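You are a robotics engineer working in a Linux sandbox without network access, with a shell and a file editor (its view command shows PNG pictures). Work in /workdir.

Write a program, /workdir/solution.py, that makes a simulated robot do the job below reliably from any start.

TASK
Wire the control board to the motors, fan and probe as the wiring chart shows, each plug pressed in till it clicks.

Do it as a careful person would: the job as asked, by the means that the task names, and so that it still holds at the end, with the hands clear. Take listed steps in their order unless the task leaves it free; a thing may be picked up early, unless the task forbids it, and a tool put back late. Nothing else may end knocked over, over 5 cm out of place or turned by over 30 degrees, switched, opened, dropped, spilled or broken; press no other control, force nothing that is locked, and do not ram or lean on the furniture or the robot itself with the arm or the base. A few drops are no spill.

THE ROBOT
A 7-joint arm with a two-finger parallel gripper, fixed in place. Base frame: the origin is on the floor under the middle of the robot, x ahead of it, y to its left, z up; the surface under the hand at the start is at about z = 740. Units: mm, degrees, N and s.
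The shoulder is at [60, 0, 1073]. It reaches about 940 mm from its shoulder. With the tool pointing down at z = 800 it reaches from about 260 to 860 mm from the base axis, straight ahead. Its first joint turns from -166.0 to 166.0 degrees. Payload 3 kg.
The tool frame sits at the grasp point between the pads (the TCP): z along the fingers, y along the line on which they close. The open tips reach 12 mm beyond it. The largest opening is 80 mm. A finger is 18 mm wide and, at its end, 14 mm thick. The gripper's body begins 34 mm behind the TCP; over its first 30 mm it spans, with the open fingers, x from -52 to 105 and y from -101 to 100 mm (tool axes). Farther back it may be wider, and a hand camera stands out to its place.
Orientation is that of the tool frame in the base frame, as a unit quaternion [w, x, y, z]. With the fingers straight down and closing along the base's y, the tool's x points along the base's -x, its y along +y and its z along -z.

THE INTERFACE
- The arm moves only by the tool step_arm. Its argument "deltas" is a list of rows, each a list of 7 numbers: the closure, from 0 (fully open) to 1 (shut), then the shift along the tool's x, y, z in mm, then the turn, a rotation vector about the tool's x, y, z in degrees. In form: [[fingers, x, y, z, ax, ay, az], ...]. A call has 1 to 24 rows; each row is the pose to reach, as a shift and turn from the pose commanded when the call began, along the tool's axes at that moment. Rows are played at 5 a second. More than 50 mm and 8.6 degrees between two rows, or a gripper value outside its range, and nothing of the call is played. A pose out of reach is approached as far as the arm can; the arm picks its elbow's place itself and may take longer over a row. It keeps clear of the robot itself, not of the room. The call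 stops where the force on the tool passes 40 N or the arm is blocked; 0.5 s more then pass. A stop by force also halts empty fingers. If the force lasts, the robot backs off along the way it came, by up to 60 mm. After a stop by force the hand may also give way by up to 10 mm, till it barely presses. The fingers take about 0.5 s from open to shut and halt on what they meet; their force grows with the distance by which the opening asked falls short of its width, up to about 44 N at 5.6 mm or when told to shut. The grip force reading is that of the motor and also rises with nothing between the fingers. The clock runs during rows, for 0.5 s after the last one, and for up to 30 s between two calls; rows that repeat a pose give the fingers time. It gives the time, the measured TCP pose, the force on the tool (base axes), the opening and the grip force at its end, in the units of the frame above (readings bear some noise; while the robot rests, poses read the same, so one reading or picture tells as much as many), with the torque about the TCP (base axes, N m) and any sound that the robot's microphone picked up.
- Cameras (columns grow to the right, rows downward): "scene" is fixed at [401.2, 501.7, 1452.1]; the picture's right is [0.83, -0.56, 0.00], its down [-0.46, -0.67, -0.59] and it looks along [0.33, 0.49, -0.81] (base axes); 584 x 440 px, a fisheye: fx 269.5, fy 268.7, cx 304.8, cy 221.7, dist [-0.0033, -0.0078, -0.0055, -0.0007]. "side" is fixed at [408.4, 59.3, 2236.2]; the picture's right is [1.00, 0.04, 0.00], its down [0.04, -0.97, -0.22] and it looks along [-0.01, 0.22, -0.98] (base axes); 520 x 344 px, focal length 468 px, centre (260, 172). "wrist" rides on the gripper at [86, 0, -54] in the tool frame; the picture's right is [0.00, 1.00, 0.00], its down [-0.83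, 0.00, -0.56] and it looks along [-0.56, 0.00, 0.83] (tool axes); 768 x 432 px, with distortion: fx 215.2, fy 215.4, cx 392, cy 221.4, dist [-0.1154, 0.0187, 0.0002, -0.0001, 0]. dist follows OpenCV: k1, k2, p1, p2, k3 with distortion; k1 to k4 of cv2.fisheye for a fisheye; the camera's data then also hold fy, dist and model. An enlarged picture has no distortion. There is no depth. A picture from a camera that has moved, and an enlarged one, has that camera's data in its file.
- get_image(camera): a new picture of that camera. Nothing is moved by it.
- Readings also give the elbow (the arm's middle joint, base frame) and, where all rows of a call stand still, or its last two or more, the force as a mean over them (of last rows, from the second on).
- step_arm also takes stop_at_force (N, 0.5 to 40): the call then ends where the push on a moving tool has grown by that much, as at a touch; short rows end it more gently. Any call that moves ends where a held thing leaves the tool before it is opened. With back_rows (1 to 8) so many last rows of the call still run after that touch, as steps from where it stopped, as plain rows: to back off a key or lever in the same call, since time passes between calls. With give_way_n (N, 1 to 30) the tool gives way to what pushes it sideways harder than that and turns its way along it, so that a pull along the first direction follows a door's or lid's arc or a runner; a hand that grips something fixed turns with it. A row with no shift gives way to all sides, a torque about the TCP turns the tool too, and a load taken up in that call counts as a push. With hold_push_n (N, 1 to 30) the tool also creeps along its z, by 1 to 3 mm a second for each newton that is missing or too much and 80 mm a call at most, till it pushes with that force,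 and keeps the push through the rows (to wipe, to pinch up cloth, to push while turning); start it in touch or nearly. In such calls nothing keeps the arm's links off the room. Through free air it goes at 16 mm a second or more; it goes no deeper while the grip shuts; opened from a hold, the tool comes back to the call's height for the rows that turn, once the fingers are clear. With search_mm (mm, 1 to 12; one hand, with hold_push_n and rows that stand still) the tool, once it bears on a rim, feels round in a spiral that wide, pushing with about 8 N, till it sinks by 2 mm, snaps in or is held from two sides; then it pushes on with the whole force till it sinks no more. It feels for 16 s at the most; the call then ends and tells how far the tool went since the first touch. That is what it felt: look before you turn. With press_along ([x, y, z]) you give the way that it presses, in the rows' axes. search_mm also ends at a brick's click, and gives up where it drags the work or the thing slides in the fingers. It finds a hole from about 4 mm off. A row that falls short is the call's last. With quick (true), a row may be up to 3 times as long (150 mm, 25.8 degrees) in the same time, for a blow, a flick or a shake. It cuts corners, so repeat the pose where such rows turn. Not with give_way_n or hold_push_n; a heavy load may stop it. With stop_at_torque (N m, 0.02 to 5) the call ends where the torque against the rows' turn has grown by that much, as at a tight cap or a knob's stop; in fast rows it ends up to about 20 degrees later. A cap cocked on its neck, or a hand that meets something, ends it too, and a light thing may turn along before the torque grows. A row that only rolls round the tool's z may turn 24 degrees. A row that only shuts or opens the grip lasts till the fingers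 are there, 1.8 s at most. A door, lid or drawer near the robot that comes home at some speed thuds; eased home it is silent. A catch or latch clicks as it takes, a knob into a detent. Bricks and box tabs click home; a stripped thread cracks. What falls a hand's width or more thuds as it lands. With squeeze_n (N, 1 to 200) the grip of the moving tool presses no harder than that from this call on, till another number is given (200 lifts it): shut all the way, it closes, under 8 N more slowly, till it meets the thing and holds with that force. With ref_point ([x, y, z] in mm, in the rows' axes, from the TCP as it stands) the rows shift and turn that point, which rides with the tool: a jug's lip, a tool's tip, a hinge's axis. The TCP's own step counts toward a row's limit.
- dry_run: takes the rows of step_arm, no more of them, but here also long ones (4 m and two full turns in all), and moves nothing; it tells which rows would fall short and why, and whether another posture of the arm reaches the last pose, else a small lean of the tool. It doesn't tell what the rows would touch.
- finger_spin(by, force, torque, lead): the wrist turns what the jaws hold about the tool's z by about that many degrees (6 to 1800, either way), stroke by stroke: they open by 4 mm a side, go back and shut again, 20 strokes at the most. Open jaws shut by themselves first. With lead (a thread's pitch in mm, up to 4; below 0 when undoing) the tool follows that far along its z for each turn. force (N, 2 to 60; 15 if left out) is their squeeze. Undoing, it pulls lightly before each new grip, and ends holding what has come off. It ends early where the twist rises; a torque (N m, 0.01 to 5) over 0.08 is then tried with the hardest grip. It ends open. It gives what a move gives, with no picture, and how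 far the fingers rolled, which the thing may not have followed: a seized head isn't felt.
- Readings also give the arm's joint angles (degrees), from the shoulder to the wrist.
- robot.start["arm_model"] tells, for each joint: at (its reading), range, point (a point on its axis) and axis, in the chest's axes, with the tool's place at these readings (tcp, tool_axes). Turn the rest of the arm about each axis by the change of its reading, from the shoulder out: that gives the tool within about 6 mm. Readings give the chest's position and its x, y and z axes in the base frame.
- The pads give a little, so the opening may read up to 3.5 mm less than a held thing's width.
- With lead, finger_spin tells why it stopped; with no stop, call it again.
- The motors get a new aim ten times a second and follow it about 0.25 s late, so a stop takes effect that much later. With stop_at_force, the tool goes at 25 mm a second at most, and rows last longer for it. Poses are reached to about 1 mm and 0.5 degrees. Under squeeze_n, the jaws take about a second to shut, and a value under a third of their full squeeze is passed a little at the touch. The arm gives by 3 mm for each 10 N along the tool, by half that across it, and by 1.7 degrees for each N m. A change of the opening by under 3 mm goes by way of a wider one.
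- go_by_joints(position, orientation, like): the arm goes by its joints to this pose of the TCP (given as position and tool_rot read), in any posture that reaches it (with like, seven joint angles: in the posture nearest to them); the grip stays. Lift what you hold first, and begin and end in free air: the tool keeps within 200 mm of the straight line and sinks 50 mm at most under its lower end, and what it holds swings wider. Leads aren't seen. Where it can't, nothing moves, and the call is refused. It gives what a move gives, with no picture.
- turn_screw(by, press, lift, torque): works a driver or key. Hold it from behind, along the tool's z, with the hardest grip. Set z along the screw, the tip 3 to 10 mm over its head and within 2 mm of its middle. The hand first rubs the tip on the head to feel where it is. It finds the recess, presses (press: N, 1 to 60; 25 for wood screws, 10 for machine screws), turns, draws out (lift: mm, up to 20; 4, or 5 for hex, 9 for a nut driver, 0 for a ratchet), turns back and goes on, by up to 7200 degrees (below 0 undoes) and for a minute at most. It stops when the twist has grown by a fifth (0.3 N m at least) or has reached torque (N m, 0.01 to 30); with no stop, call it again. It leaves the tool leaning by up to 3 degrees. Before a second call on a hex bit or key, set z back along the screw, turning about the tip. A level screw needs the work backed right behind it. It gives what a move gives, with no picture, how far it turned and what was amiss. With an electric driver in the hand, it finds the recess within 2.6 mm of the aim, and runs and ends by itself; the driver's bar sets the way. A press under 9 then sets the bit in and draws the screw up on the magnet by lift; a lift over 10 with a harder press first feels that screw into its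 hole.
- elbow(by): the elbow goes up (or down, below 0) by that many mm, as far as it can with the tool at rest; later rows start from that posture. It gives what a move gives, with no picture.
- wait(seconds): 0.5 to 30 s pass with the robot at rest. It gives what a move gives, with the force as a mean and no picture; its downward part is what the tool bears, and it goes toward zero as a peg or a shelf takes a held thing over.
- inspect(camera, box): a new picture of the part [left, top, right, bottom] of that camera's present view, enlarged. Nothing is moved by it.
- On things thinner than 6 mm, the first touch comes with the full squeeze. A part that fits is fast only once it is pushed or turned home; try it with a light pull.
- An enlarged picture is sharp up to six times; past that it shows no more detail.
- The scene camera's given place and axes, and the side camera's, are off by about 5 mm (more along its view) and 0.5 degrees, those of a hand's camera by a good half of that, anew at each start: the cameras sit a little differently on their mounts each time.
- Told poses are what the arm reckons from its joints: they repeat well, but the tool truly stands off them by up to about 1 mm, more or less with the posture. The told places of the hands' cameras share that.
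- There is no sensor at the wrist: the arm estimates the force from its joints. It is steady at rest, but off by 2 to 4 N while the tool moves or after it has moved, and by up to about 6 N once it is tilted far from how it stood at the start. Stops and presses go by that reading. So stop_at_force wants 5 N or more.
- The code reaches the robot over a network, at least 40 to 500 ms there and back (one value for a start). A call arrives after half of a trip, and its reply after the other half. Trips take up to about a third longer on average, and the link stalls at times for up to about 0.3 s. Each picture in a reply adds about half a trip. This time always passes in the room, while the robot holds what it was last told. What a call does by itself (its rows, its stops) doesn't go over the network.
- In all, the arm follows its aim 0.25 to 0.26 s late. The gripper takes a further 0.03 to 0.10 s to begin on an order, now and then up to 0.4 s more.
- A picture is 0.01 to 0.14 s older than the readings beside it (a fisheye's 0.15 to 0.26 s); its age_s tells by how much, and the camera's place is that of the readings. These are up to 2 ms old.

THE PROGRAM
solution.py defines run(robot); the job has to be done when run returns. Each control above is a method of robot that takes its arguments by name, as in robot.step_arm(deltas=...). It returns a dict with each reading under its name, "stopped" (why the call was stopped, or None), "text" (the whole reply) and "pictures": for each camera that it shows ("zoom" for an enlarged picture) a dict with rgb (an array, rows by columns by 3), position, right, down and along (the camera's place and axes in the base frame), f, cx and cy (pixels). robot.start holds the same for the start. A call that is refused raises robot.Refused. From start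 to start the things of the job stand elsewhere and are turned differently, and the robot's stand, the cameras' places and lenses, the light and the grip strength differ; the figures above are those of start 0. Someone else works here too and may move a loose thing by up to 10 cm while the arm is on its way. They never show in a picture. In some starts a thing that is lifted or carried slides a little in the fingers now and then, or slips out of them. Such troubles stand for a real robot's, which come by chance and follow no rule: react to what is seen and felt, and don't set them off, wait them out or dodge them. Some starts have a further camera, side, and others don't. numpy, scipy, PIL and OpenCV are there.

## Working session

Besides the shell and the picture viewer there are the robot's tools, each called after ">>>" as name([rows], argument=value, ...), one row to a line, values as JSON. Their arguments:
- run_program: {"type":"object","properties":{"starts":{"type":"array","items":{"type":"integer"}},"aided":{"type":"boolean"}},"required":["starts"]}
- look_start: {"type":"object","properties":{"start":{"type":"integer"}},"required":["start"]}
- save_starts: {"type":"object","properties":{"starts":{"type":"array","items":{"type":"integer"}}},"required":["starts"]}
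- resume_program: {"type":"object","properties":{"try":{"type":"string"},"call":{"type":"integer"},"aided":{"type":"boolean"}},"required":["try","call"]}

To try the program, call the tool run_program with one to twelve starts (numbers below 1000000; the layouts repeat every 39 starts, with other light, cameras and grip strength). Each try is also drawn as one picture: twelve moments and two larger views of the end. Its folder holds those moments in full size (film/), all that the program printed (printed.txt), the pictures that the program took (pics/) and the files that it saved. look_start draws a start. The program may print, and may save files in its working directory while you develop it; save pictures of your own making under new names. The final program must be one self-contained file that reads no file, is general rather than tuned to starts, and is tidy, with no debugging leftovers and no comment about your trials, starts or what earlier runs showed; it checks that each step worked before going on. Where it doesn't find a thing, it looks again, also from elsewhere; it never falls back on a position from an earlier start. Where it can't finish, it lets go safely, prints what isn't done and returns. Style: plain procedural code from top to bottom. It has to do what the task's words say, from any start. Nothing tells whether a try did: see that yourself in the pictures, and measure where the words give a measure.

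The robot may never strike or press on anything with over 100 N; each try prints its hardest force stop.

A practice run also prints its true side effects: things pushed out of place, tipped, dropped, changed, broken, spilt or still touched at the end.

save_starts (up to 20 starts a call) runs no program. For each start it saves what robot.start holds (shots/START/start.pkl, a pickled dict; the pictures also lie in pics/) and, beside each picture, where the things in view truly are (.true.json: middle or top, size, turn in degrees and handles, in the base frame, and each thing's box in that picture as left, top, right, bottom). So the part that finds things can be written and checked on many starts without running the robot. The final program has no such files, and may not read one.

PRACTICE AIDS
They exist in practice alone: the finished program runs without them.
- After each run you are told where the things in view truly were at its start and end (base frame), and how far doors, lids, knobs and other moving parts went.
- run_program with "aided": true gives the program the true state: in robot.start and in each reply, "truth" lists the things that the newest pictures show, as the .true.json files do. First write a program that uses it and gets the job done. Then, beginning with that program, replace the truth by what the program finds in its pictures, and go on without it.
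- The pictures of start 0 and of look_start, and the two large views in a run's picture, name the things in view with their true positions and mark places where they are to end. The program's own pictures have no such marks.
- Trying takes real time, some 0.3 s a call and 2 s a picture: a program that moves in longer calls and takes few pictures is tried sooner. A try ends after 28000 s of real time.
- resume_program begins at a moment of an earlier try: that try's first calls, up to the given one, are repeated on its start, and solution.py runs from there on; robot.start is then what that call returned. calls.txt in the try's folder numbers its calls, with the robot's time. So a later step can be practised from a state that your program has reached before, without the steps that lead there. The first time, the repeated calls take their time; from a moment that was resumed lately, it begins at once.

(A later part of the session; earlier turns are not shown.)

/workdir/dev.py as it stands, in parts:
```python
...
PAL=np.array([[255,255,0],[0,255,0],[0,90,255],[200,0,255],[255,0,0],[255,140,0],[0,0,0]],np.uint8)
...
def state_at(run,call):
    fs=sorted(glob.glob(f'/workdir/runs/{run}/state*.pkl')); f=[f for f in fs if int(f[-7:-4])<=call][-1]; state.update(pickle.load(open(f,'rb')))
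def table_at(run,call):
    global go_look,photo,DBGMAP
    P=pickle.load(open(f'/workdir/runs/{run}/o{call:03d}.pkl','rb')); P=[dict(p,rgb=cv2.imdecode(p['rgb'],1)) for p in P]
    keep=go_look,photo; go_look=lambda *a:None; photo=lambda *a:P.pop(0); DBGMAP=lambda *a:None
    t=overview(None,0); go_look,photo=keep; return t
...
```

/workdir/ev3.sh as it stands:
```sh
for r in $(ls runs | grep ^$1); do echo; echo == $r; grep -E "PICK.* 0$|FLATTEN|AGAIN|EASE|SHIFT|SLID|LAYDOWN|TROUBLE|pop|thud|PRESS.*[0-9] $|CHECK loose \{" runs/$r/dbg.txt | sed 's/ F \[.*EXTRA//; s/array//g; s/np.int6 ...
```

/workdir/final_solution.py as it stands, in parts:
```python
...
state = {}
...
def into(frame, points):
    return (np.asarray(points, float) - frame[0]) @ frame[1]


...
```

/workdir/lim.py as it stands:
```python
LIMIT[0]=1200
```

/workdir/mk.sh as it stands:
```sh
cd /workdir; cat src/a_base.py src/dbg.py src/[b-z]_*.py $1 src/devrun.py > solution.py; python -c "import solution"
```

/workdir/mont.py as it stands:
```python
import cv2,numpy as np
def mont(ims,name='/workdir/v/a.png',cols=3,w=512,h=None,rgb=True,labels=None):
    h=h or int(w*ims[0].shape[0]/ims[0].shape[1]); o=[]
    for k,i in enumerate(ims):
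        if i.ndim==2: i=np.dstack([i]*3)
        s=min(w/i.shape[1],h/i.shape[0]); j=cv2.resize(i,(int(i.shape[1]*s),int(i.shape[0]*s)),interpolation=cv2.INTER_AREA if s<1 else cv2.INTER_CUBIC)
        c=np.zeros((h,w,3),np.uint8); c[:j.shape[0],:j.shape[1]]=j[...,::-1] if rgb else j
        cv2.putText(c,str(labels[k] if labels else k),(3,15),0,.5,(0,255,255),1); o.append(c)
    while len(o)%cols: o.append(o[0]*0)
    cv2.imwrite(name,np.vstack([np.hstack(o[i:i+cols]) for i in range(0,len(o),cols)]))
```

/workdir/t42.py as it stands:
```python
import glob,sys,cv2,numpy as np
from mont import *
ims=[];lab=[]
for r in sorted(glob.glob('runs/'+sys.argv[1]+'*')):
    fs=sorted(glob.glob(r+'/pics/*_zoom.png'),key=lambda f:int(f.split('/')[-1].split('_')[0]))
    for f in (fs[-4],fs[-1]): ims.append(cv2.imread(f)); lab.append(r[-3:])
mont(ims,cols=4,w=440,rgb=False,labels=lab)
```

>>> run_program(starts=[476,477,478,479,480,481,482,483,484,485,486,487])

```text
start 476: the program ran to its end; ended at 864 s after 566 calls; force stops 0; side effects: none; picture: runs/062_start476/film.png
truly, at the start (base frame, mm): yellow lead middle [477.0, 141.0, 742.0]; yellow plug middle [362.0, 218.0, 745.0], turned 56.0 degrees; yellow plug middle [592.0, 65.0, 745.0], turned -124.0 degrees; green lead middle [156.0, 432.0, 742.0]; green plug middle [60.0, 532.0, 745.0], turned 45.0 degrees; green plug middle [255.0, 335.0, 745.0], turned -135.0 degrees; blue lead middle [166.0, 544.0, 742.0]; blue plug middle [101.0, 666.0, 745.0], turned 29.0 degrees; blue plug middle [236.0, 424.0, 745.0], turned -151.0 degrees; purple lead middle [605.0, 145.0, 742.0]; purple plug middle [477.0, 198.0, 745.0], turned 68.0 degrees; purple plug middle [734.0, 94.0, 745.0], turned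 -112.0 degrees; red lead middle [653.0, 248.0, 742.0]; red plug middle [532.0, 316.0, 745.0], turned 60.0 degrees; red plug middle [771.0, 176.0, 745.0], turned -120.0 degrees; orange lead middle [217.0, 643.0, 742.0]
truly, at the end (base frame, mm): yellow lead middle [399.0, 413.0, 794.0]; yellow plug middle [365.0, 400.0, 774.0], turned 135.0 degrees; yellow plug middle [452.0, 475.0, 776.0], turned -45.0 degrees; green lead middle [369.0, 427.0, 788.0]; green plug middle [385.0, 378.0, 775.0], turned 135.0 degrees; green plug middle [401.0, 526.0, 776.0], turned -45.0 degrees; blue lead middle [455.0, 342.0, 785.0]; blue plug middle [407.0, 357.0, 775.0], turned 134.0 degrees; blue plug middle [554.0, 373.0, 776.0], turned -45.0 degrees; purple lead middle [432.0, 376.0, 787.0]; purple plug middle [503.0, 424.0, 776.0], turned -45.0 degrees; purple plug middle [429.0, 337.0, 775.0], turned 135.0 degrees; red lead middle [337.0, 461.0, 780.0]; red plug middle [327.0, 381.0, 774.0], turned 135.0 degrees; red plug middle [350.0, 577.0, 776.0], turned -45.0 degrees; orange lead middle [488.0, 310.0, 780.0]
Setback: something is in the fingers' way
Setback: something is in the fingers' way
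Setback: something is in the fingers' way
All twelve plugs clicked home.

start 477: the program ran to its end; ended at 902 s after 548 calls; force stops 0; side effects: none; picture: runs/062_start477/film.png
truly, at the start (base frame, mm): yellow lead middle [594.0, 147.0, 742.0]; yellow plug middle [481.0, 227.0, 745.0], turned 55.0 degrees; yellow plug middle [707.0, 68.0, 745.0], turned -125.0 degrees; green lead middle [223.0, 550.0, 742.0]; green plug middle [141.0, 662.0, 745.0], turned 37.0 degrees; green plug middle [309.0, 442.0, 745.0], turned -143.0 degrees; blue lead middle [300.0, 649.0, 743.0]; blue plug middle [176.0, 711.0, 745.0], turned 64.0 degrees; blue plug middle [426.0, 591.0, 745.0], turned -116.0 degrees; purple lead middle [745.0, 205.0, 742.0]; purple plug middle [615.0, 253.0, 745.0], turned 70.0 degrees; purple plug middle [875.0, 157.0, 745.0], turned -110.0 degrees; red lead middle [791.0, 264.0, 742.0]; red plug middle [669.0, 330.0, 745.0], turned 61.0 degrees; red plug middle [911.0, 196.0, 745.0], turned -119.0 degrees; orange lead middle [334.0, 655.0, 742.0]
truly, at the end (base frame, mm): yellow lead middle [495.0, 453.0, 797.0]; yellow plug middle [558.0, 510.0, 776.0], turned -44.0 degrees; yellow plug middle [471.0, 436.0, 775.0], turned 135.0 degrees; green lead middle [475.0, 461.0, 789.0]; green plug middle [491.0, 414.0, 775.0], turned 135.0 degrees; green plug middle [507.0, 561.0, 776.0], turned -45.0 degrees; blue lead middle [562.0, 375.0, 789.0]; blue plug middle [660.0, 408.0, 776.0], turned -45.0 degrees; blue plug middle [513.0, 392.0, 775.0], turned 135.0 degrees; purple lead middle [540.0, 408.0, 789.0]; purple plug middle [609.0, 459.0, 776.0], turned -46.0 degrees; purple plug middle [535.0, 372.0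, 774.0], turned 134.0 degrees; red lead middle [436.0, 502.0, 785.0]; red plug middle [433.0, 417.0, 774.0], turned 135.0 degrees; red plug middle [456.0, 612.0, 776.0], turned -45.0 degrees; orange lead middle [595.0, 342.0, 778.0]
Setback: the plug lies on its side
Setback: the plug lies on its side
All twelve plugs clicked home.

start 478: the program ran to its end; ended at 883 s after 482 calls; force stops 0; side effects: none; picture: runs/062_start478/film.png
truly, at the start (base frame, mm): yellow lead middle [461.0, 98.0, 742.0]; yellow plug middle [374.0, 206.0, 745.0], turned 39.0 degrees; yellow plug middle [549.0, -9.0, 745.0], turned -141.0 degrees; green lead middle [99.0, 473.0, 742.0]; green plug middle [3.0, 574.0, 745.0], turned 45.0 degrees; green plug middle [198.0, 376.0, 745.0], turned -135.0 degrees; blue lead middle [242.0, 552.0, 742.0]; blue plug middle [122.0, 621.0, 745.0], turned 61.0 degrees; blue plug middle [365.0, 487.0, 745.0], turned -119.0 degrees; purple lead middle [511.0, 172.0, 742.0]; purple plug middle [445.0, 293.0, 745.0], turned 29.0 degrees; purple plug middle [579.0, 51.0, 745.0], turned -151.0 degrees; red lead middle [603.0, 174.0, 742.0]; red plug middle [488.0, 251.0, 745.0], turned 55.0 degrees; red plug middle [716.0, 93.0, 745.0], turned -125.0 degrees; orange lead middle [244.0, 689.0, 742.0]
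truly, at the end (base frame, mm): yellow lead middle [336.0, 442.0, 784.0]; yellow plug middle [417.0, 510.0, 777.0], turned -44.0 degrees; yellow plug middle [329.0, 436.0, 775.0], turned 134.0 degrees; green lead middle [351.0, 463.0, 789.0]; green plug middle [349.0, 413.0, 775.0], turned 135.0 degrees; green plug middle [366.0, 561.0, 776.0], turned -45.0 degrees; blue lead middle [421.0, 373.0, 787.0]; blue plug middle [519.0, 408.0, 776.0], turned -45.0 degrees; blue plug middle [371.0, 392.0, 775.0], turned 135.0 degrees; purple lead middle [410.0, 397.0, 798.0]; purple plug middle [393.0, 372.0, 775.0], turned 134.0 degrees; purple plug middle [468.0, 459.0, 776.0], turned -45.0 degrees; red lead middle [303.0, 498.0, 784.0]; red plug middle [315.0, 612.0, 776.0], turned -45.0 degrees; red plug middle [292.0, 417.0, 774.0], turned 134.0 degrees; orange lead middle [452.0, 346.0, 782.0]
All twelve plugs clicked home.

start 479: the program ran to its end; ended at 674 s after 413 calls; force stops 1, the hardest at 40 N; side effects: none; picture: runs/062_start479/film.png
truly, at the start (base frame, mm): yellow lead middle [477.0, 129.0, 742.0]; yellow plug middle [353.0, 190.0, 745.0], turned 68.0 degrees; yellow plug middle [595.0, 57.0, 745.0], turned -124.0 degrees; green lead middle [139.0, 496.0, 742.0]; green plug middle [60.0, 610.0, 745.0], turned 36.0 degrees; green plug middle [222.0, 386.0, 745.0], turned -144.0 degrees; blue lead middle [71.0, 534.0, 742.0]; blue plug middle [0.0, 653.0, 745.0], turned 32.0 degrees; blue plug middle [146.0, 417.0, 745.0], turned -148.0 degrees; purple lead middle [417.0, 200.0, 742.0]; purple plug middle [293.0, 261.0, 745.0], turned 64.0 degrees; purple plug middle [542.0, 139.0, 745.0], turned -116.0 degrees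; red lead middle [554.0, 274.0, 742.0]; red plug middle [479.0, 390.0, 745.0], turned 32.0 degrees; red plug middle [626.0, 155.0, 745.0], turned -148.0 degrees; orange lead middle [194.0, 640.0, 742.0]
truly, at the end (base frame, mm): yellow lead middle [358.0, 447.0, 794.0]; yellow plug middle [329.0, 435.0, 775.0], turned 136.0 degrees; yellow plug middle [417.0, 510.0, 776.0], turned -45.0 degrees; green lead middle [333.0, 462.0, 789.0]; green plug middle [350.0, 413.0, 775.0], turned 135.0 degrees; green plug middle [366.0, 561.0, 776.0], turned -45.0 degrees; blue lead middle [418.0, 377.0, 789.0]; blue plug middle [371.0, 392.0, 775.0], turned 135.0 degrees; blue plug middle [518.0, 408.0, 776.0], turned -45.0 degrees; purple lead middle [395.0, 411.0, 788.0]; purple plug middle [393.0, 372.0, 775.0], turned 136.0 degrees; purple plug middle [468.0, 459.0, 776.0], turned -45.0 degrees; red lead middle [302.0, 496.0, 780.0]; red plug middle [292.0, 416.0, 775.0], turned 135.0 degrees; red plug middle [315.0, 612.0, 776.0], turned -45.0 degrees; orange lead middle [453.0, 344.0, 779.0]
All twelve plugs clicked home.

start 480: the program ran to its end; ended at 715 s after 441 calls; force stops 0; side effects: none; picture: runs/062_start480/film.png
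truly, at the start (base frame, mm): yellow lead middle [487.0, 147.0, 742.0]; yellow plug middle [370.0, 220.0, 745.0], turned 58.0 degrees; yellow plug middle [605.0, 73.0, 745.0], turned -122.0 degrees; green lead middle [140.0, 587.0, 742.0]; green plug middle [31.0, 673.0, 745.0], turned 52.0 degrees; green plug middle [251.0, 504.0, 745.0], turned -128.0 degrees; blue lead middle [183.0, 417.0, 742.0]; blue plug middle [115.0, 538.0, 745.0], turned 30.0 degrees; blue plug middle [255.0, 298.0, 745.0], turned -150.0 degrees; purple lead middle [617.0, 207.0, 742.0]; purple plug middle [487.0, 253.0, 745.0], turned 65.0 degrees; purple plug middle [746.0, 162.0, 745.0], turned -115.0 degrees; red lead middle [654.0, 157.0, 743.0]; red plug middle [580.0, 274.0, 745.0], turned 33.0 degrees; orange lead middle [282.0, 667.0, 742.0]; orange plug middle [229.0, 795.0, 745.0], turned 21.0 degrees
truly, at the end (base frame, mm): yellow lead middle [396.0, 412.0, 796.0]; yellow plug middle [364.0, 400.0, 775.0], turned 135.0 degrees; yellow plug middle [452.0, 475.0, 776.0], turned -45.0 degrees; green lead middle [367.0, 426.0, 793.0]; green plug middle [385.0, 378.0, 775.0], turned 135.0 degrees; green plug middle [401.0, 526.0, 776.0], turned -45.0 degrees; blue lead middle [455.0, 340.0, 788.0]; blue plug middle [554.0, 373.0, 776.0], turned -45.0 degrees; blue plug middle [406.0, 357.0, 775.0], turned 135.0 degrees; purple lead middle [431.0, 377.0, 786.0]; purple plug middle [428.0, 337.0, 775.0], turned 135.0 degrees; purple plug middle [503.0, 424.0, 776.0], turned -45.0 degrees; red lead middle [337.0, 461.0, 780.0]; red plug middle [327.0, 381.0, 775.0], turned 135.0 degrees; red plug middle [350.0, 577.0, 776.0], turned -45.0 degrees; orange lead middle [488.0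, 311.0, 782.0]
All twelve plugs clicked home.

start 481: the program ran to its end; ended at 668 s after 404 calls; force stops 0; side effects: none; picture: runs/062_start481/film.png
truly, at the start (base frame, mm): yellow lead middle [636.0, 86.0, 743.0]; yellow plug middle [510.0, 144.0, 745.0], turned 69.0 degrees; yellow plug middle [760.0, 25.0, 745.0], turned -116.0 degrees; green lead middle [152.0, 478.0, 742.0]; green plug middle [66.0, 587.0, 745.0], turned 39.0 degrees; green plug middle [242.0, 373.0, 745.0], turned -141.0 degrees; blue lead middle [202.0, 450.0, 742.0]; blue plug middle [125.0, 565.0, 745.0], turned 35.0 degrees; blue plug middle [284.0, 338.0, 745.0], turned -145.0 degrees; purple lead middle [583.0, 95.0, 742.0]; purple plug middle [486.0, 194.0, 745.0], turned 49.0 degrees; purple plug middle [679.0, -5.0, 745.0], turned -135.0 degrees; red lead middle [659.0, 189.0, 742.0]; red plug middle [590.0, 309.0, 745.0], turned 29.0 degrees; red plug middle [725.0, 67.0, 745.0], turned -151.0 degrees; orange lead middle [364.0, 560.0, 742.0]
truly, at the end (base frame, mm): yellow lead middle [438.0, 376.0, 792.0]; yellow plug middle [400.0, 365.0, 775.0], turned 135.0 degrees; yellow plug middle [488.0, 439.0, 776.0], turned -45.0 degrees; green lead middle [403.0, 391.0, 789.0]; green plug middle [420.0, 342.0, 775.0], turned 135.0 degrees; green plug middle [437.0, 490.0, 776.0], turned -45.0 degrees; blue lead middle [492.0, 298.0, 780.0]; blue plug middle [442.0, 321.0, 775.0], turned 135.0 degrees; blue plug middle [589.0, 338.0, 776.0], turned -45.0 degrees; purple lead middle [465.0, 338.0, 785.0]; purple plug middle [538.0, 388.0, 776.0], turned -45.0 degrees; purple plug middle [464.0, 301.0, 775.0], turned 135.0 degrees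; red lead middle [372.0, 426.0, 781.0]; red plug middle [363.0, 346.0, 775.0], turned 135.0 degrees; red plug middle [386.0, 541.0, 776.0], turned -45.0 degrees; orange lead middle [524.0, 272.0, 780.0]
All twelve plugs clicked home.

start 482: the program ran to its end; ended at 672 s after 411 calls; force stops 0; side effects: none; picture: runs/062_start482/film.png
truly, at the start (base frame, mm): yellow lead middle [505.0, 91.0, 742.0]; yellow plug middle [378.0, 144.0, 745.0], turned 68.0 degrees; yellow plug middle [635.0, 44.0, 745.0], turned -108.0 degrees; green lead middle [131.0, 427.0, 743.0]; green plug middle [15.0, 503.0, 745.0], turned 55.0 degrees; green plug middle [253.0, 363.0, 745.0], turned -115.0 degrees; blue lead middle [280.0, 495.0, 742.0]; blue plug middle [180.0, 590.0, 745.0], turned 48.0 degrees; blue plug middle [384.0, 403.0, 745.0], turned -132.0 degrees; purple lead middle [508.0, 211.0, 742.0]; purple plug middle [469.0, 343.0, 745.0], turned 16.0 degrees; purple plug middle [550.0, 79.0, 745.0], turned -163.0 degrees; red lead middle [622.0, 140.0, 743.0]; red plug middle [493.0, 191.0, 745.0], turned 69.0 degrees; red plug middle [748.0, 83.0, 745.0], turned -113.0 degrees; orange lead middle [223.0, 355.0, 742.0]
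truly, at the end (base frame, mm): yellow lead middle [396.0, 341.0, 795.0]; yellow plug middle [365.0, 329.0, 775.0], turned 135.0 degrees; yellow plug middle [452.0, 404.0, 776.0], turned -45.0 degrees; green lead middle [358.0, 361.0, 778.0]; green plug middle [401.0, 455.0, 777.0], turned -45.0 degrees; green plug middle [385.0, 307.0, 776.0], turned 135.0 degrees; blue lead middle [458.0, 267.0, 787.0]; blue plug middle [554.0, 302.0, 776.0], turned -45.0 degrees; blue plug middle [406.0, 286.0, 776.0], turned 135.0 degrees; purple lead middle [434.0, 300.0, 790.0]; purple plug middle [428.0, 266.0, 775.0], turned 135.0 degrees; purple plug middle [503.0, 353.0, 776.0], turned -45.0 degrees; red lead middle [336.0, 390.0, 781.0]; red plug middle [327.0, 310.0, 775.0], turned 135.0 degrees; red plug middle [350.0, 506.0, 776.0], turned -45.0 degrees; orange lead middle [492.0, 230.0, 779.0]
All twelve plugs clicked home.

start 483: the program ran to its end; ended at 690 s after 409 calls; force stops 1, the hardest at 40 N; side effects: none; picture: runs/062_start483/film.png
truly, at the start (base frame, mm): yellow lead middle [559.0, 116.0, 742.0]; yellow plug middle [453.0, 204.0, 745.0], turned 50.0 degrees; yellow plug middle [665.0, 27.0, 745.0], turned -130.0 degrees; green lead middle [123.0, 542.0, 742.0]; green plug middle [17.0, 631.0, 745.0], turned 52.0 degrees; green plug middle [229.0, 454.0, 748.0], turned -130.0 degrees; blue lead middle [191.0, 536.0, 742.0]; blue plug middle [135.0, 662.0, 745.0], turned 25.0 degrees; blue plug middle [253.0, 411.0, 745.0], turned -155.0 degrees; purple lead middle [621.0, 187.0, 744.0]; purple plug middle [511.0, 271.0, 745.0], turned 54.0 degrees; purple plug middle [731.0, 103.0, 745.0], turned -126.0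 degrees; red lead middle [648.0, 162.0, 742.0]; red plug middle [516.0, 198.0, 745.0], turned 66.0 degrees; red plug middle [783.0, 132.0, 745.0], turned -106.0 degrees; orange lead middle [315.0, 685.0, 742.0]
truly, at the end (base frame, mm): yellow lead middle [428.0, 450.0, 795.0]; yellow plug middle [487.0, 510.0, 776.0], turned -45.0 degrees; yellow plug middle [400.0, 436.0, 775.0], turned 136.0 degrees; green lead middle [404.0, 463.0, 791.0]; green plug middle [436.0, 561.0, 776.0], turned -45.0 degrees; green plug middle [420.0, 413.0, 775.0], turned 135.0 degrees; blue lead middle [497.0, 363.0, 776.0]; blue plug middle [441.0, 392.0, 775.0], turned 135.0 degrees; blue plug middle [589.0, 409.0, 776.0], turned -45.0 degrees; purple lead middle [466.0, 412.0, 787.0]; purple plug middle [538.0, 459.0, 776.0], turned -45.0 degrees; purple plug middle [464.0, 372.0, 775.0], turned 135.0 degrees; red lead middle [372.0, 498.0, 783.0]; red plug middle [386.0, 612.0, 776.0], turned -45.0 degrees; red plug middle [362.0, 416.0, 775.0], turned 135.0 degrees; orange lead middle [524.0, 343.0, 779.0]
All twelve plugs clicked home.

start 484: the program ran to its end; ended at 584 s after 407 calls; force stops 0; side effects: none; picture: runs/062_start484/film.png
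truly, at the start (base frame, mm): yellow lead middle [591.0, 188.0, 742.0]; yellow plug middle [466.0, 248.0, 745.0], turned 65.0 degrees; yellow plug middle [717.0, 129.0, 745.0], turned -115.0 degrees; green lead middle [88.0, 569.0, 742.0]; green plug middle [-13.0, 664.0, 745.0], turned 48.0 degrees; green plug middle [192.0, 478.0, 745.0], turned -132.0 degrees; blue lead middle [217.0, 691.0, 743.0]; blue plug middle [172.0, 822.0, 745.0], turned 23.0 degrees; blue plug middle [261.0, 560.0, 745.0], turned -163.0 degrees; purple lead middle [486.0, 215.0, 742.0]; purple plug middle [361.0, 274.0, 745.0], turned 65.0 degrees; purple plug middle [612.0, 158.0, 745.0], turned -115.0 degrees; red lead middle [646.0, 363.0, 742.0]; red plug middle [519.0, 418.0, 745.0], turned 66.0 degrees; red plug middle [772.0, 305.0, 745.0], turned -114.0 degrees; orange lead middle [311.0, 605.0, 742.0]
truly, at the end (base frame, mm): yellow lead middle [400.0, 483.0, 793.0]; yellow plug middle [365.0, 471.0, 775.0], turned 135.0 degrees; yellow plug middle [452.0, 546.0, 776.0], turned -45.0 degrees; green lead middle [368.0, 497.0, 786.0]; green plug middle [385.0, 448.0, 776.0], turned 135.0 degrees; green plug middle [401.0, 596.0, 776.0], turned -45.0 degrees; blue lead middle [455.0, 408.0, 782.0]; blue plug middle [406.0, 427.0, 776.0], turned 135.0 degrees; blue plug middle [554.0, 444.0, 776.0], turned -45.0 degrees; purple lead middle [447.0, 425.0, 784.0]; purple plug middle [428.0, 407.0, 775.0], turned 135.0 degrees; purple plug middle [503.0, 495.0, 776.0], turned -45.0 degrees; red lead middle [337.0, 531.0, 781.0]; red plug middle [327.0, 452.0, 775.0], turned 135.0 degrees; red plug middle [350.0, 647.0, 776.0], turned -45.0 degrees; orange lead middle [488.0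, 381.0, 780.0]
All twelve plugs clicked home.

start 485: the program ran to its end; ended at 795 s after 412 calls; force stops 0; side effects: none; picture: runs/062_start485/film.png
truly, at the start (base frame, mm): yellow lead middle [508.0, 263.0, 742.0]; yellow plug middle [397.0, 345.0, 745.0], turned 54.0 degrees; yellow plug middle [620.0, 181.0, 745.0], turned -126.0 degrees; green lead middle [221.0, 715.0, 742.0]; green plug middle [107.0, 794.0, 745.0], turned 56.0 degrees; green plug middle [338.0, 640.0, 745.0], turned -124.0 degrees; blue lead middle [225.0, 644.0, 742.0]; blue plug middle [103.0, 711.0, 745.0], turned 62.0 degrees; blue plug middle [349.0, 582.0, 745.0], turned -118.0 degrees; purple lead middle [667.0, 284.0, 742.0]; purple plug middle [545.0, 349.0, 745.0], turned 62.0 degrees; purple plug middle [790.0, 220.0, 745.0], turned -118.0 degrees; red lead middle [630.0, 201.0, 743.0]; red plug middle [503.0, 256.0, 748.0], turned 66.0 degrees; red plug middle [753.0, 139.0, 745.0], turned -116.0 degrees; orange lead middle [273.0, 730.0, 742.0]
truly, at the end (base frame, mm): yellow lead middle [426.0, 523.0, 797.0]; yellow plug middle [488.0, 581.0, 776.0], turned -45.0 degrees; yellow plug middle [400.0, 506.0, 775.0], turned 135.0 degrees; green lead middle [401.0, 535.0, 789.0]; green plug middle [437.0, 632.0, 776.0], turned -45.0 degrees; green plug middle [420.0, 484.0, 775.0], turned 135.0 degrees; blue lead middle [490.0, 446.0, 786.0]; blue plug middle [589.0, 479.0, 776.0], turned -45.0 degrees; blue plug middle [441.0, 463.0, 775.0], turned 135.0 degrees; purple lead middle [470.0, 476.0, 792.0]; purple plug middle [464.0, 442.0, 775.0], turned 135.0 degrees; purple plug middle [538.0, 530.0, 776.0], turned -45.0 degrees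; red lead middle [373.0, 569.0, 783.0]; red plug middle [386.0, 683.0, 776.0], turned -45.0 degrees; red plug middle [363.0, 487.0, 774.0], turned 135.0 degrees; orange lead middle [524.0, 414.0, 778.0]
All twelve plugs clicked home.

start 486: the program ran to its end; ended at 676 s after 413 calls; force stops 0; side effects: none; picture: runs/062_start486/film.png
truly, at the start (base frame, mm): yellow lead middle [729.0, 81.0, 742.0]; yellow plug middle [685.0, 213.0, 745.0], turned 18.0 degrees; yellow plug middle [773.0, -50.0, 745.0], turned -162.0 degrees; green lead middle [251.0, 517.0, 742.0]; green plug middle [143.0, 603.0, 745.0], turned 53.0 degrees; green plug middle [363.0, 435.0, 745.0], turned -127.0 degrees; blue lead middle [345.0, 565.0, 742.0]; blue plug middle [253.0, 669.0, 745.0], turned 43.0 degrees; blue plug middle [440.0, 465.0, 745.0], turned -137.0 degrees; purple lead middle [777.0, 195.0, 743.0]; purple plug middle [706.0, 314.0, 745.0], turned 34.0 degrees; purple plug middle [841.0, 72.0, 745.0], turned -151.0 degrees; red lead middle [767.0, 198.0, 742.0]; red plug middle [651.0, 271.0, 745.0], turned 53.0 degrees; red plug middle [875.0, 113.0, 745.0], turned -136.0 degrees; orange lead middle [475.0, 578.0, 742.0]
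truly, at the end (base frame, mm): yellow lead middle [538.0, 410.0, 794.0]; yellow plug middle [594.0, 475.0, 776.0], turned -45.0 degrees; yellow plug middle [506.0, 400.0, 775.0], turned 136.0 degrees; green lead middle [510.0, 426.0, 788.0]; green plug middle [527.0, 378.0, 775.0], turned 135.0 degrees; green plug middle [543.0, 526.0, 776.0], turned -45.0 degrees; blue lead middle [595.0, 341.0, 794.0]; blue plug middle [695.0, 373.0, 776.0], turned -45.0 degrees; blue plug middle [548.0, 357.0, 775.0], turned 135.0 degrees; purple lead middle [588.0, 362.0, 797.0]; purple plug middle [570.0, 336.0, 775.0], turned 135.0 degrees; purple plug middle [645.0, 424.0, 776.0], turned -45.0 degrees; red lead middle [479.0, 461.0, 781.0]; red plug middle [469.0, 381.0, 775.0], turned 135.0 degrees; red plug middle [492.0, 577.0, 776.0], turned -45.0 degrees; orange lead middle [633.0, 305.0, 780.0]
All twelve plugs clicked home.

start 487: the program ran to its end; ended at 609 s after 406 calls; force stops 0; side effects: none; picture: runs/062_start487/film.png
truly, at the start (base frame, mm): yellow lead middle [520.0, 121.0, 742.0]; yellow plug middle [426.0, 222.0, 745.0], turned 43.0 degrees; yellow plug middle [615.0, 20.0, 745.0], turned -137.0 degrees; green lead middle [147.0, 657.0, 742.0]; green plug middle [38.0, 742.0, 745.0], turned 53.0 degrees; green plug middle [259.0, 575.0, 745.0], turned -127.0 degrees; blue lead middle [109.0, 543.0, 742.0]; blue plug middle [-6.0, 620.0, 745.0], turned 57.0 degrees; blue plug middle [227.0, 471.0, 745.0], turned -123.0 degrees; purple lead middle [587.0, 165.0, 742.0]; purple plug middle [475.0, 247.0, 745.0], turned 54.0 degrees; purple plug middle [699.0, 83.0, 745.0], turned -126.0 degrees; red lead middle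 [586.0, 306.0, 742.0]; red plug middle [534.0, 434.0, 745.0], turned 21.0 degrees; red plug middle [635.0, 176.0, 745.0], turned -159.0 degrees; orange lead middle [349.0, 626.0, 742.0]
truly, at the end (base frame, mm): yellow lead middle [402.0, 480.0, 792.0]; yellow plug middle [365.0, 471.0, 775.0], turned 135.0 degrees; yellow plug middle [452.0, 545.0, 776.0], turned -45.0 degrees; green lead middle [368.0, 497.0, 788.0]; green plug middle [385.0, 448.0, 775.0], turned 135.0 degrees; green plug middle [401.0, 596.0, 776.0], turned -45.0 degrees; blue lead middle [456.0, 408.0, 782.0]; blue plug middle [406.0, 427.0, 776.0], turned 135.0 degrees; blue plug middle [554.0, 444.0, 776.0], turned -45.0 degrees; purple lead middle [447.0, 425.0, 784.0]; purple plug middle [503.0, 495.0, 776.0], turned -45.0 degrees; purple plug middle [428.0, 407.0, 775.0], turned 135.0 degrees; red lead middle [337.0, 532.0, 781.0]; red plug middle [327.0, 452.0, 775.0], turned 135.0 degrees; red plug middle [350.0, 647.0, 776.0], turned -45.0 degrees; orange lead middle [488.0, 379.0, 781.0]
All twelve plugs clicked home.
```

```bash
cd /workdir && python t42.py 062; for r in 476 479 483; do echo == $r; cat runs/062_start$r/printed.txt; ls runs/062_start$r; done; sed -n 1,5p runs/062_start479/calls.txt; grep -h "stops so far" -m1 runs/0[456]*/dbg.txt | cut -c1-230
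```

```text
== 476
Setback: something is in the fingers' way
Setback: something is in the fingers' way
Setback: something is in the fingers' way
All twelve plugs clicked home.
calls.txt
film
film.png
pics
printed.txt
solution.py
== 479
All twelve plugs clicked home.
calls.txt
film
film.png
pics
printed.txt
solution.py
== 483
All twelve plugs clicked home.
calls.txt
film
film.png
pics
printed.txt
solution.py
1 2.0 s go_by_joints
2 2.2 s inspect
3 7.8 s go_by_joints
4 8.0 s inspect
5 10.2 s go_by_joints
[423 692.4]    . [277.9 118.3  12.3] F [ 3.1 -0.5 -1.1] w 31.0 [ 20  71   3  52  -3  57 -70] STOP stopped in row 5: the force on the tool passed its limit at 40 N (the readings are from after the stop); the commanded pose is now t
[42 72.1]    . [ 35.9 107.9  47.4] F [0.8 0.5 0.1] w 15.0 [  49   40   -2  117  -11   -1 -166] STOP stopped in row 2: the force on the tool passed its limit at 40 N (the readings are from after the stop); the commanded pose is now
[144 225.1]    . [107.4 108.1  46.4] F [ 0.2 -1.   1.1] w 15.0 [  -6   34    2  131   -6   -9 -178] STOP stopped in row 2: the force on the tool passed its limit at 40 N (the readings are from after the stop); the commanded pose i
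[445 717.4]    . [182.  -32.2  22.3] F [-2.9 -1.   3.2] w 9.9 [   9   32   19  131 -102   49  -29] STOP stopped in row 1: the force on the tool passed its limit at 40 N (the readings are from after the stop); the commanded pose is
[102 213.8]    . [-120.6   60.8   40.2] F [-0.3 -0.5  1.4] w 2.5 [61 44 -9 98 10 38 92] STOP stopped in row 7: the force on the tool passed its limit at 40 N (the readings are from after the stop); the commanded pose is now the me
```

View /workdir/v/a.png

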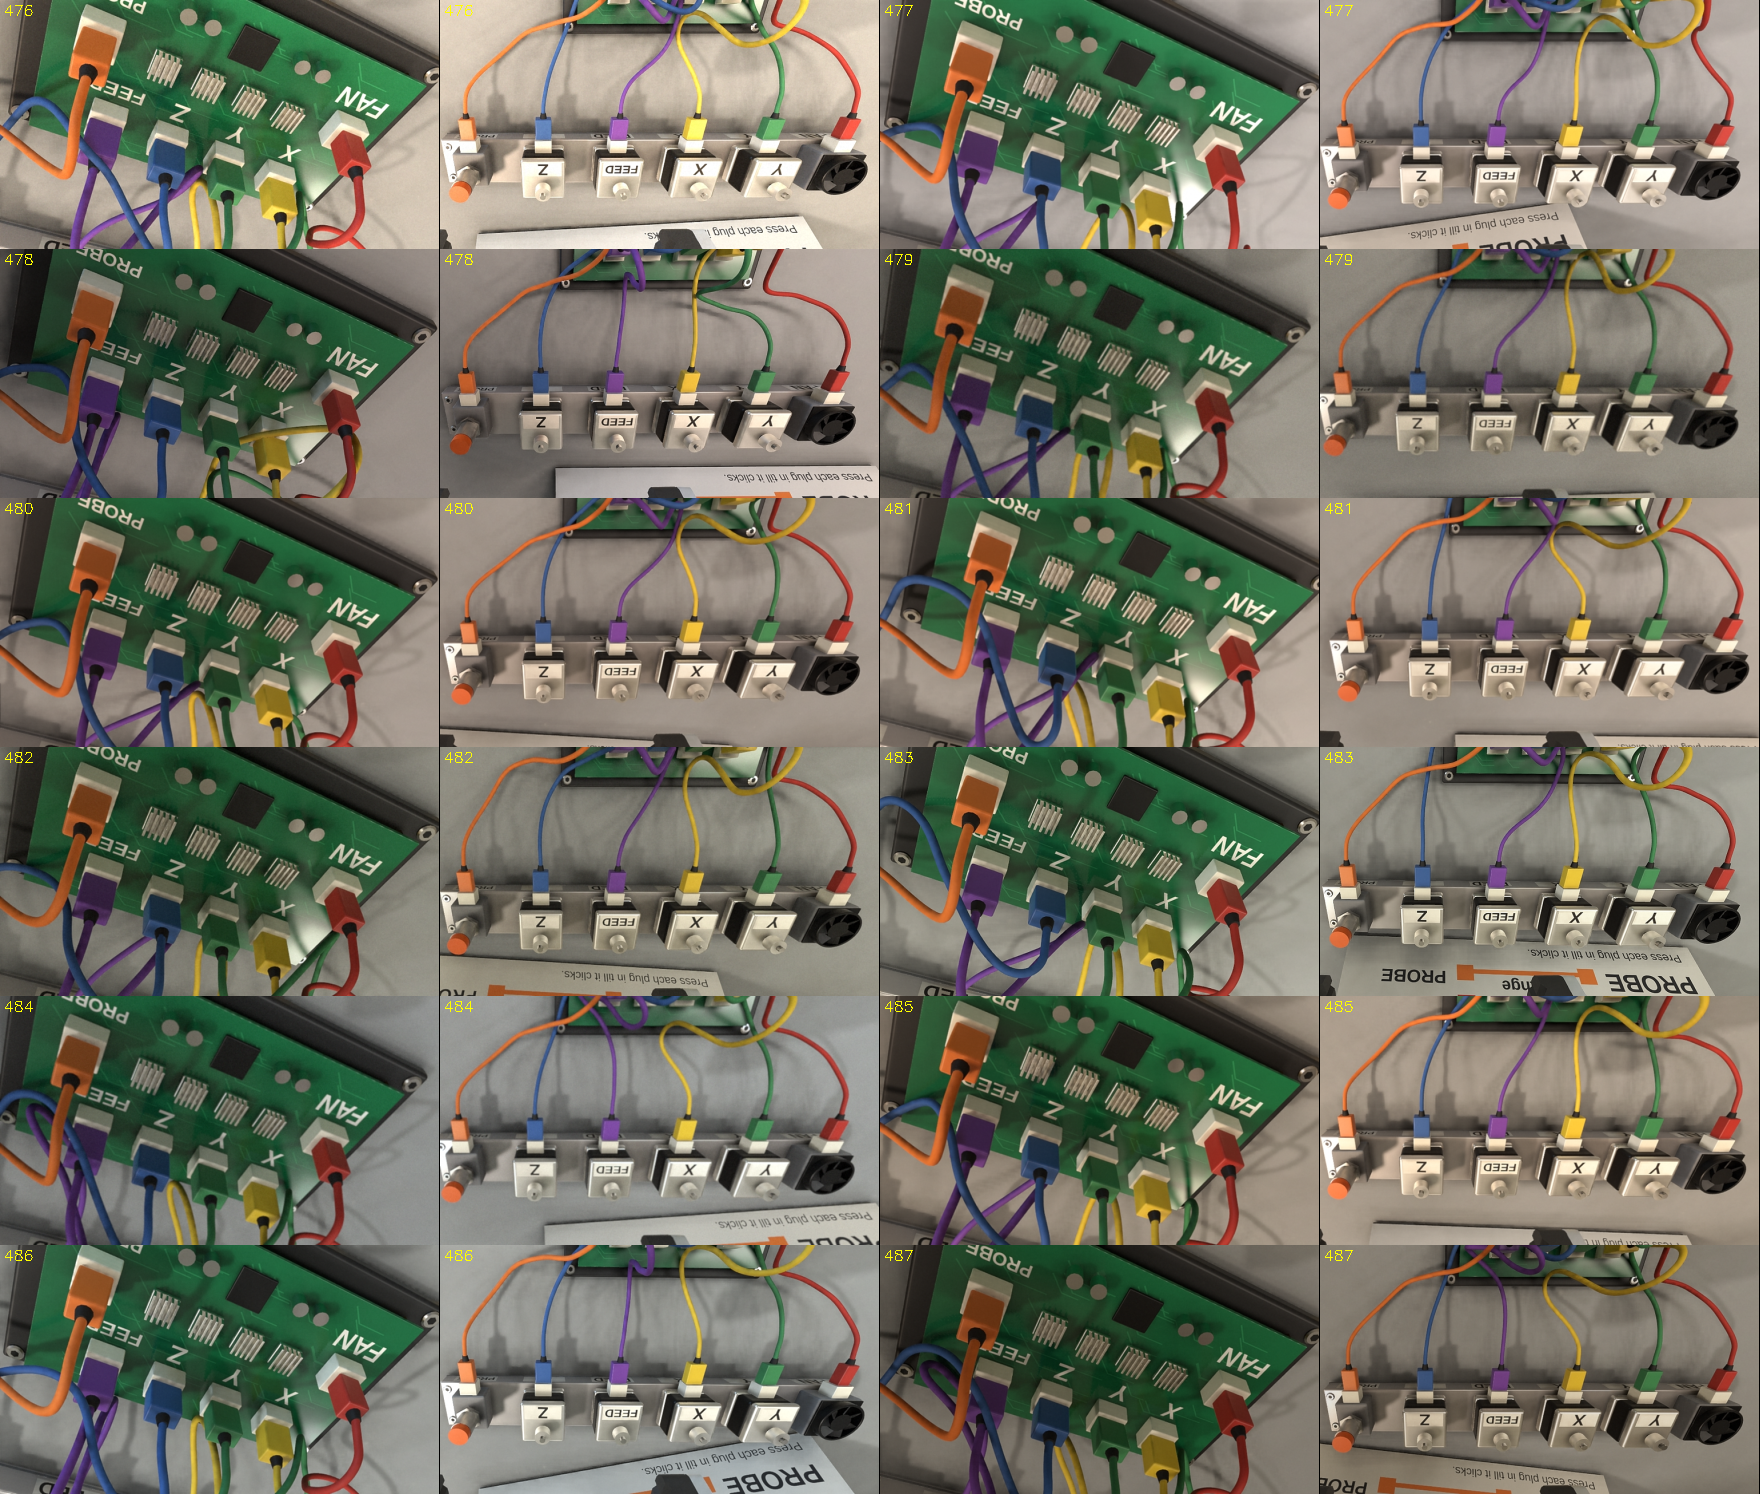

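```bash
cd /workdir && sh mk.sh lim.py; grep -l "stops so far" runs/0[456]*/dbg.txt; for f in $(grep -l "stops so far" runs/0[456]*/dbg.txt | sed -n 2,3p); do grep -B5 -A3 -m1 "stops so far" $f | cut -c1-130; echo; done
```

```text
runs/041_start270/dbg.txt
runs/048_start409/dbg.txt
runs/048_start428/dbg.txt
runs/049_start421/dbg.txt
runs/058_start461/dbg.txt
[38 65.7]    . [36.1 93.9 46.4] F [0.  2.6 0.5] w 14.0 [  50   39   -3  120  -10   -4 -167]
[39 65.7] near FEED 0.25 [-3.  -0.3 -8. ] [0.1 9.  0.3]
[40 67.2]    . [36.6 95.5 46.5] F [0.8 1.9 0.2] w 14.0 [  50   39   -3  120  -10   -4 -167]
[41 70.9]    . [ 35.9 105.   47.7] F [-14.6 -14.4   7. ] w 14.0 [  49   40   -2  117  -11   -2 -167] EXTRA {'heard': 'snap'}
[41 70.9] PRESS FEED rail [-0.4  0.4  1.2] 1 snap
[42 72.1]    . [ 35.9 107.9  47.4] F [0.8 0.5 0.1] w 15.0 [  49   40   -2  117  -11   -1 -166] STOP stopped in row 2: the force on
[43 73.9]    . [ 35.8 107.8  47.4] F [ 1.3 -0.8  1.6] w 14.0 [  49   40   -2  117  -11   -1 -166] EXTRA {'stops so far': '1, the h
[44 75.9]    . [ 35.8 107.9  47.5] F [ 0.9  1.5 -0.9] w 14.0 [  49   40   -2  117  -11   -1 -166] STOP stopped in row 7: the force
[44 75.9] FLUSH FEED rail [2.6 0.6 1. ] 1 

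[140 218.7]    . [108.   93.5  46.8] F [-0.7 -0.8  1.4] w 14.0 [  -6   33    1  134   -6  -12 -179]
[141 218.7] near Z 0.16 [-1.6  0.8 -3.9] [ 0.   7.2 -0.2]
[142 220.6]    . [107.2  95.4  45.6] F [ 0.5 -1.5  1.1] w 14.0 [  -4   33    0  134   -5  -12 -179]
[143 224.1]    . [107.5 105.4  46.2] F [-20.   -1.4   5.7] w 14.0 [  -4   34    0  131   -6  -10 -178] EXTRA {'heard': 'snap'}
[143 224.1] PRESS Z rail [-0.1  0.3 -0.1] 3 snap
[144 225.1]    . [107.4 108.1  46.4] F [ 0.2 -1.   1.1] w 15.0 [  -6   34    2  131   -6   -9 -178] STOP stopped in row 2: the for
[145 226.1]    . [107.4 108.1  46.3] F [ 0.9 -0.9  0.8] w 14.0 [  -6   34    2  131   -6   -9 -178] EXTRA {'stops so far': '1, the
[146 228.2]    . [107.4 108.1  46.5] F [ 0.8 -1.4  1.2] w 14.0 [  -6   34    2  131   -7   -9 -178] STOP stopped in row 8: the for
[146 228.2] FLUSH Z rail [2.6 0.4 0.2] 3 
```

>>> run_program(starts=[476,479,483])

```text
start 476: the program ran to its end; ended at 857 s after 579 calls; force stops 0; side effects: none; picture: runs/063_start476/film.png
truly, at the start (base frame, mm): yellow lead middle [477.0, 141.0, 742.0]; yellow plug middle [362.0, 218.0, 745.0], turned 56.0 degrees; yellow plug middle [592.0, 65.0, 745.0], turned -124.0 degrees; green lead middle [156.0, 432.0, 742.0]; green plug middle [60.0, 532.0, 745.0], turned 45.0 degrees; green plug middle [255.0, 335.0, 745.0], turned -135.0 degrees; blue lead middle [166.0, 544.0, 742.0]; blue plug middle [101.0, 666.0, 745.0], turned 29.0 degrees; blue plug middle [236.0, 424.0, 745.0], turned -151.0 degrees; purple lead middle [605.0, 145.0, 742.0]; purple plug middle [477.0, 198.0, 745.0], turned 68.0 degrees; purple plug middle [734.0, 94.0, 745.0], turned -112.0 degrees; red lead middle [653.0, 248.0, 742.0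]; red plug middle [532.0, 316.0, 745.0], turned 60.0 degrees; red plug middle [771.0, 176.0, 745.0], turned -120.0 degrees; orange lead middle [217.0, 643.0, 742.0]
truly, at the end (base frame, mm): yellow lead middle [401.0, 409.0, 793.0]; yellow plug middle [365.0, 400.0, 775.0], turned 135.0 degrees; yellow plug middle [452.0, 475.0, 776.0], turned -45.0 degrees; green lead middle [369.0, 426.0, 788.0]; green plug middle [385.0, 378.0, 775.0], turned 135.0 degrees; green plug middle [401.0, 526.0, 776.0], turned -45.0 degrees; blue lead middle [454.0, 341.0, 786.0]; blue plug middle [407.0, 357.0, 775.0], turned 135.0 degrees; blue plug middle [554.0, 373.0, 776.0], turned -45.0 degrees; purple lead middle [431.0, 376.0, 787.0]; purple plug middle [503.0, 424.0, 776.0], turned -45.0 degrees; purple plug middle [429.0, 336.0, 775.0], turned 133.0 degrees; red lead middle [336.0, 461.0, 781.0]; red plug middle [327.0, 381.0, 775.0], turned 135.0 degrees; red plug middle [350.0, 577.0, 776.0], turned -45.0 degrees; orange lead middle [488.0, 309.0, 781.0]
Setback: something is in the fingers' way
Setback: something is in the fingers' way
Setback: something is in the fingers' way
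All twelve plugs clicked home.

start 479: the program ran to its end; ended at 674 s after 413 calls; force stops 0; side effects: none; picture: runs/063_start479/film.png
truly, at the start (base frame, mm): yellow lead middle [477.0, 129.0, 742.0]; yellow plug middle [353.0, 190.0, 745.0], turned 68.0 degrees; yellow plug middle [595.0, 57.0, 745.0], turned -124.0 degrees; green lead middle [139.0, 496.0, 742.0]; green plug middle [60.0, 610.0, 745.0], turned 36.0 degrees; green plug middle [222.0, 386.0, 745.0], turned -144.0 degrees; blue lead middle [71.0, 534.0, 742.0]; blue plug middle [0.0, 653.0, 745.0], turned 32.0 degrees; blue plug middle [146.0, 417.0, 745.0], turned -148.0 degrees; purple lead middle [417.0, 200.0, 742.0]; purple plug middle [293.0, 261.0, 745.0], turned 64.0 degrees; purple plug middle [542.0, 139.0, 745.0], turned -116.0 degrees; red lead middle [554.0, 274.0, 742.0]; red plug middle [479.0, 390.0, 745.0], turned 32.0 degrees; red plug middle [626.0, 155.0, 745.0], turned -148.0 degrees; orange lead middle [194.0, 640.0, 742.0]
truly, at the end (base frame, mm): yellow lead middle [358.0, 445.0, 788.0]; yellow plug middle [329.0, 435.0, 775.0], turned 135.0 degrees; yellow plug middle [417.0, 510.0, 776.0], turned -45.0 degrees; green lead middle [332.0, 463.0, 788.0]; green plug middle [349.0, 413.0, 775.0], turned 135.0 degrees; green plug middle [366.0, 561.0, 776.0], turned -45.0 degrees; blue lead middle [419.0, 375.0, 785.0]; blue plug middle [371.0, 392.0, 775.0], turned 135.0 degrees; blue plug middle [519.0, 408.0, 776.0], turned -45.0 degrees; purple lead middle [395.0, 409.0, 789.0]; purple plug middle [393.0, 372.0, 775.0], turned 135.0 degrees; purple plug middle [468.0, 459.0, 776.0], turned -45.0 degrees; red lead middle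 [303.0, 497.0, 779.0]; red plug middle [292.0, 417.0, 774.0], turned 136.0 degrees; red plug middle [315.0, 612.0, 776.0], turned -45.0 degrees; orange lead middle [453.0, 344.0, 781.0]
All twelve plugs clicked home.

start 483: the program ran to its end; ended at 678 s after 408 calls; force stops 0; side effects: none; picture: runs/063_start483/film.png
truly, at the start (base frame, mm): yellow lead middle [559.0, 116.0, 742.0]; yellow plug middle [453.0, 204.0, 745.0], turned 50.0 degrees; yellow plug middle [665.0, 27.0, 745.0], turned -130.0 degrees; green lead middle [123.0, 542.0, 742.0]; green plug middle [17.0, 631.0, 745.0], turned 52.0 degrees; green plug middle [229.0, 454.0, 748.0], turned -130.0 degrees; blue lead middle [191.0, 536.0, 742.0]; blue plug middle [135.0, 662.0, 745.0], turned 25.0 degrees; blue plug middle [253.0, 411.0, 745.0], turned -155.0 degrees; purple lead middle [621.0, 187.0, 744.0]; purple plug middle [511.0, 271.0, 745.0], turned 54.0 degrees; purple plug middle [731.0, 103.0, 745.0], turned -126.0 degrees; red lead middle [648.0, 162.0, 742.0]; red plug middle [516.0, 198.0, 745.0], turned 66.0 degrees; red plug middle [783.0, 132.0, 745.0], turned -106.0 degrees; orange lead middle [315.0, 685.0, 742.0]
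truly, at the end (base frame, mm): yellow lead middle [435.0, 450.0, 791.0]; yellow plug middle [400.0, 435.0, 775.0], turned 135.0 degrees; yellow plug middle [487.0, 510.0, 776.0], turned -45.0 degrees; green lead middle [403.0, 463.0, 791.0]; green plug middle [437.0, 561.0, 776.0], turned -45.0 degrees; green plug middle [420.0, 413.0, 775.0], turned 135.0 degrees; blue lead middle [497.0, 363.0, 777.0]; blue plug middle [441.0, 392.0, 775.0], turned 135.0 degrees; blue plug middle [589.0, 408.0, 776.0], turned -45.0 degrees; purple lead middle [466.0, 412.0, 786.0]; purple plug middle [538.0, 459.0, 776.0], turned -45.0 degrees; purple plug middle [464.0, 372.0, 775.0], turned 135.0 degrees; red lead middle [372.0, 498.0, 782.0]; red plug middle [386.0, 612.0, 775.0], turned -45.0 degrees; red plug middle [363.0, 416.0, 775.0], turned 135.0 degrees; orange lead middle [525.0, 342.0, 780.0]
All twelve plugs clicked home.
```

```bash
cd /workdir && cp final_solution.py solution.py; sh ev3.sh 063; echo; grep -B9 -m1 "fingers' way" runs/063_start476/dbg.txt | cut -c1-170; echo; for f in runs/06*/dbg.txt runs/059*/dbg.txt; do grep -B1 "PRESS.*snap" $f | grep " \. " | grep -v "STOP" | sed "s|^|${f:5:12}|" | cut -c1-110; done; ls runs/063_start476/s*.jpg
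```

```text
== 063_start476
134 PRESS Z board [-6 -0 3] 3 ;160 FLATTEN X 2 [ 9 -5] 15;184 PICK X board [] 0;193 SHIFT X [-202 -23 11] 42 13;197 TROUBLE something is in the fingers' way;215 PICK X board [] 0;224 SHIFT X [-186 -28 11] 86 13;229 LAYDOWN X;229 SHIFT to [46] 22;250 PICK X board [] 0;259 SHIFT X [-181 -65 11] -170 13;263 TROUBLE something is in the fingers' way;281 PICK X board [] 0;290 SHIFT X [-167 -59 11] 107 13;295 LAYDOWN X;295 SHIFT to [46 64] 22;316 PICK X board [] 0;325 SHIFT X [-221 5 11] 42 13;329 TROUBLE something is in the fingers' way;434 EASE 0 [-0.4 -0.4 0.1];
== 063_start479
268 EASE 0 [-0.3 0.3 0. ];
== 063_start483
265 EASE 0 [0.5 0.5 0.9];
[188 282.2]    . [-141.4 -104.5  318. ] F [ 1.1  1.7 -0.1] w 80.1 [ 58 -22  10 144   3  54  21]
[190 282.2] plan 0.78 1 1
[191 285.2]    . [ -1.   57.5 339.7] F [-2.9 -0.1  0.6] w 80.1 [46 17  1 92  1 95  2]
[193 285.2] SHIFT X [-202.1  -23.6   11.7] 42.2 13.0
[193 285.2] plan 24.3 1 1
[194 293.6]    . [-202.3  -23.6  102. ] F [ 1.2 -0.2  1.3] w 80.1 [  54   20   15  132  -11   30 -189]
[195 295.0]    . [-202.3  -23.7  102.1] F [ 1.7 -0.4  0.8] w 13.2 [  54   20   15  132  -11   30 -189]
[196 296.4]    . [-202.2  -23.6   28. ] F [-0.2  1.1  1.2] w 13.2 [  56   30   12  130  -17   21 -185]
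[197 297.9]    . [-202.1  -23.4   21.6] F [ 0.6  0.4 -0.6] w 13.2 [  56   31   12  130  -17   20 -185] STOP stopped in row 5: the force on the tool changed by as much as 
[197 297.9] TROUBLE something is in the fingers' way

runs/063_start476/s197_trouble.jpg
runs/063_start476/s198_trouble.jpg
runs/063_start476/s263_trouble.jpg
runs/063_start476/s264_trouble.jpg
runs/063_start476/s329_trouble.jpg
runs/063_start476/s330_trouble.jpg
```

```bash
cd /workdir && cat > t75.py <<'EOF'
from dev import *
run='063_start476'; ims=[];lab=[]
for c in (184,215,250,316,347):
    try: P=pickle.load(open(f'runs/{run}/o{c:03d}.pkl','rb'))
    except Exception: print('no',c); continue
    state_at(run,c); t=table_at(run,c)
    m=cv2.imread(f'runs/{run}/m{c:03d}.jpg')[...,::-1]
    k=np.zeros_like(m); xy=np.round(into(state['board'],t['points'])[:,:2]).astype(int); k[229-xy[:,1],xy[:,0]+575]=PAL[t['tint']]
    ims+=[m[100:360,260:600],k[100:360,260:600]]; lab+=[c,c]
    print(c,t['depth'][t['tint']==0].max())
mont(ims,cols=4,w=440,labels=lab)
EOF
python t75.py
```

```text
184 9.0
215 9.0
250 9.0
316 9.0
347 9.0
```

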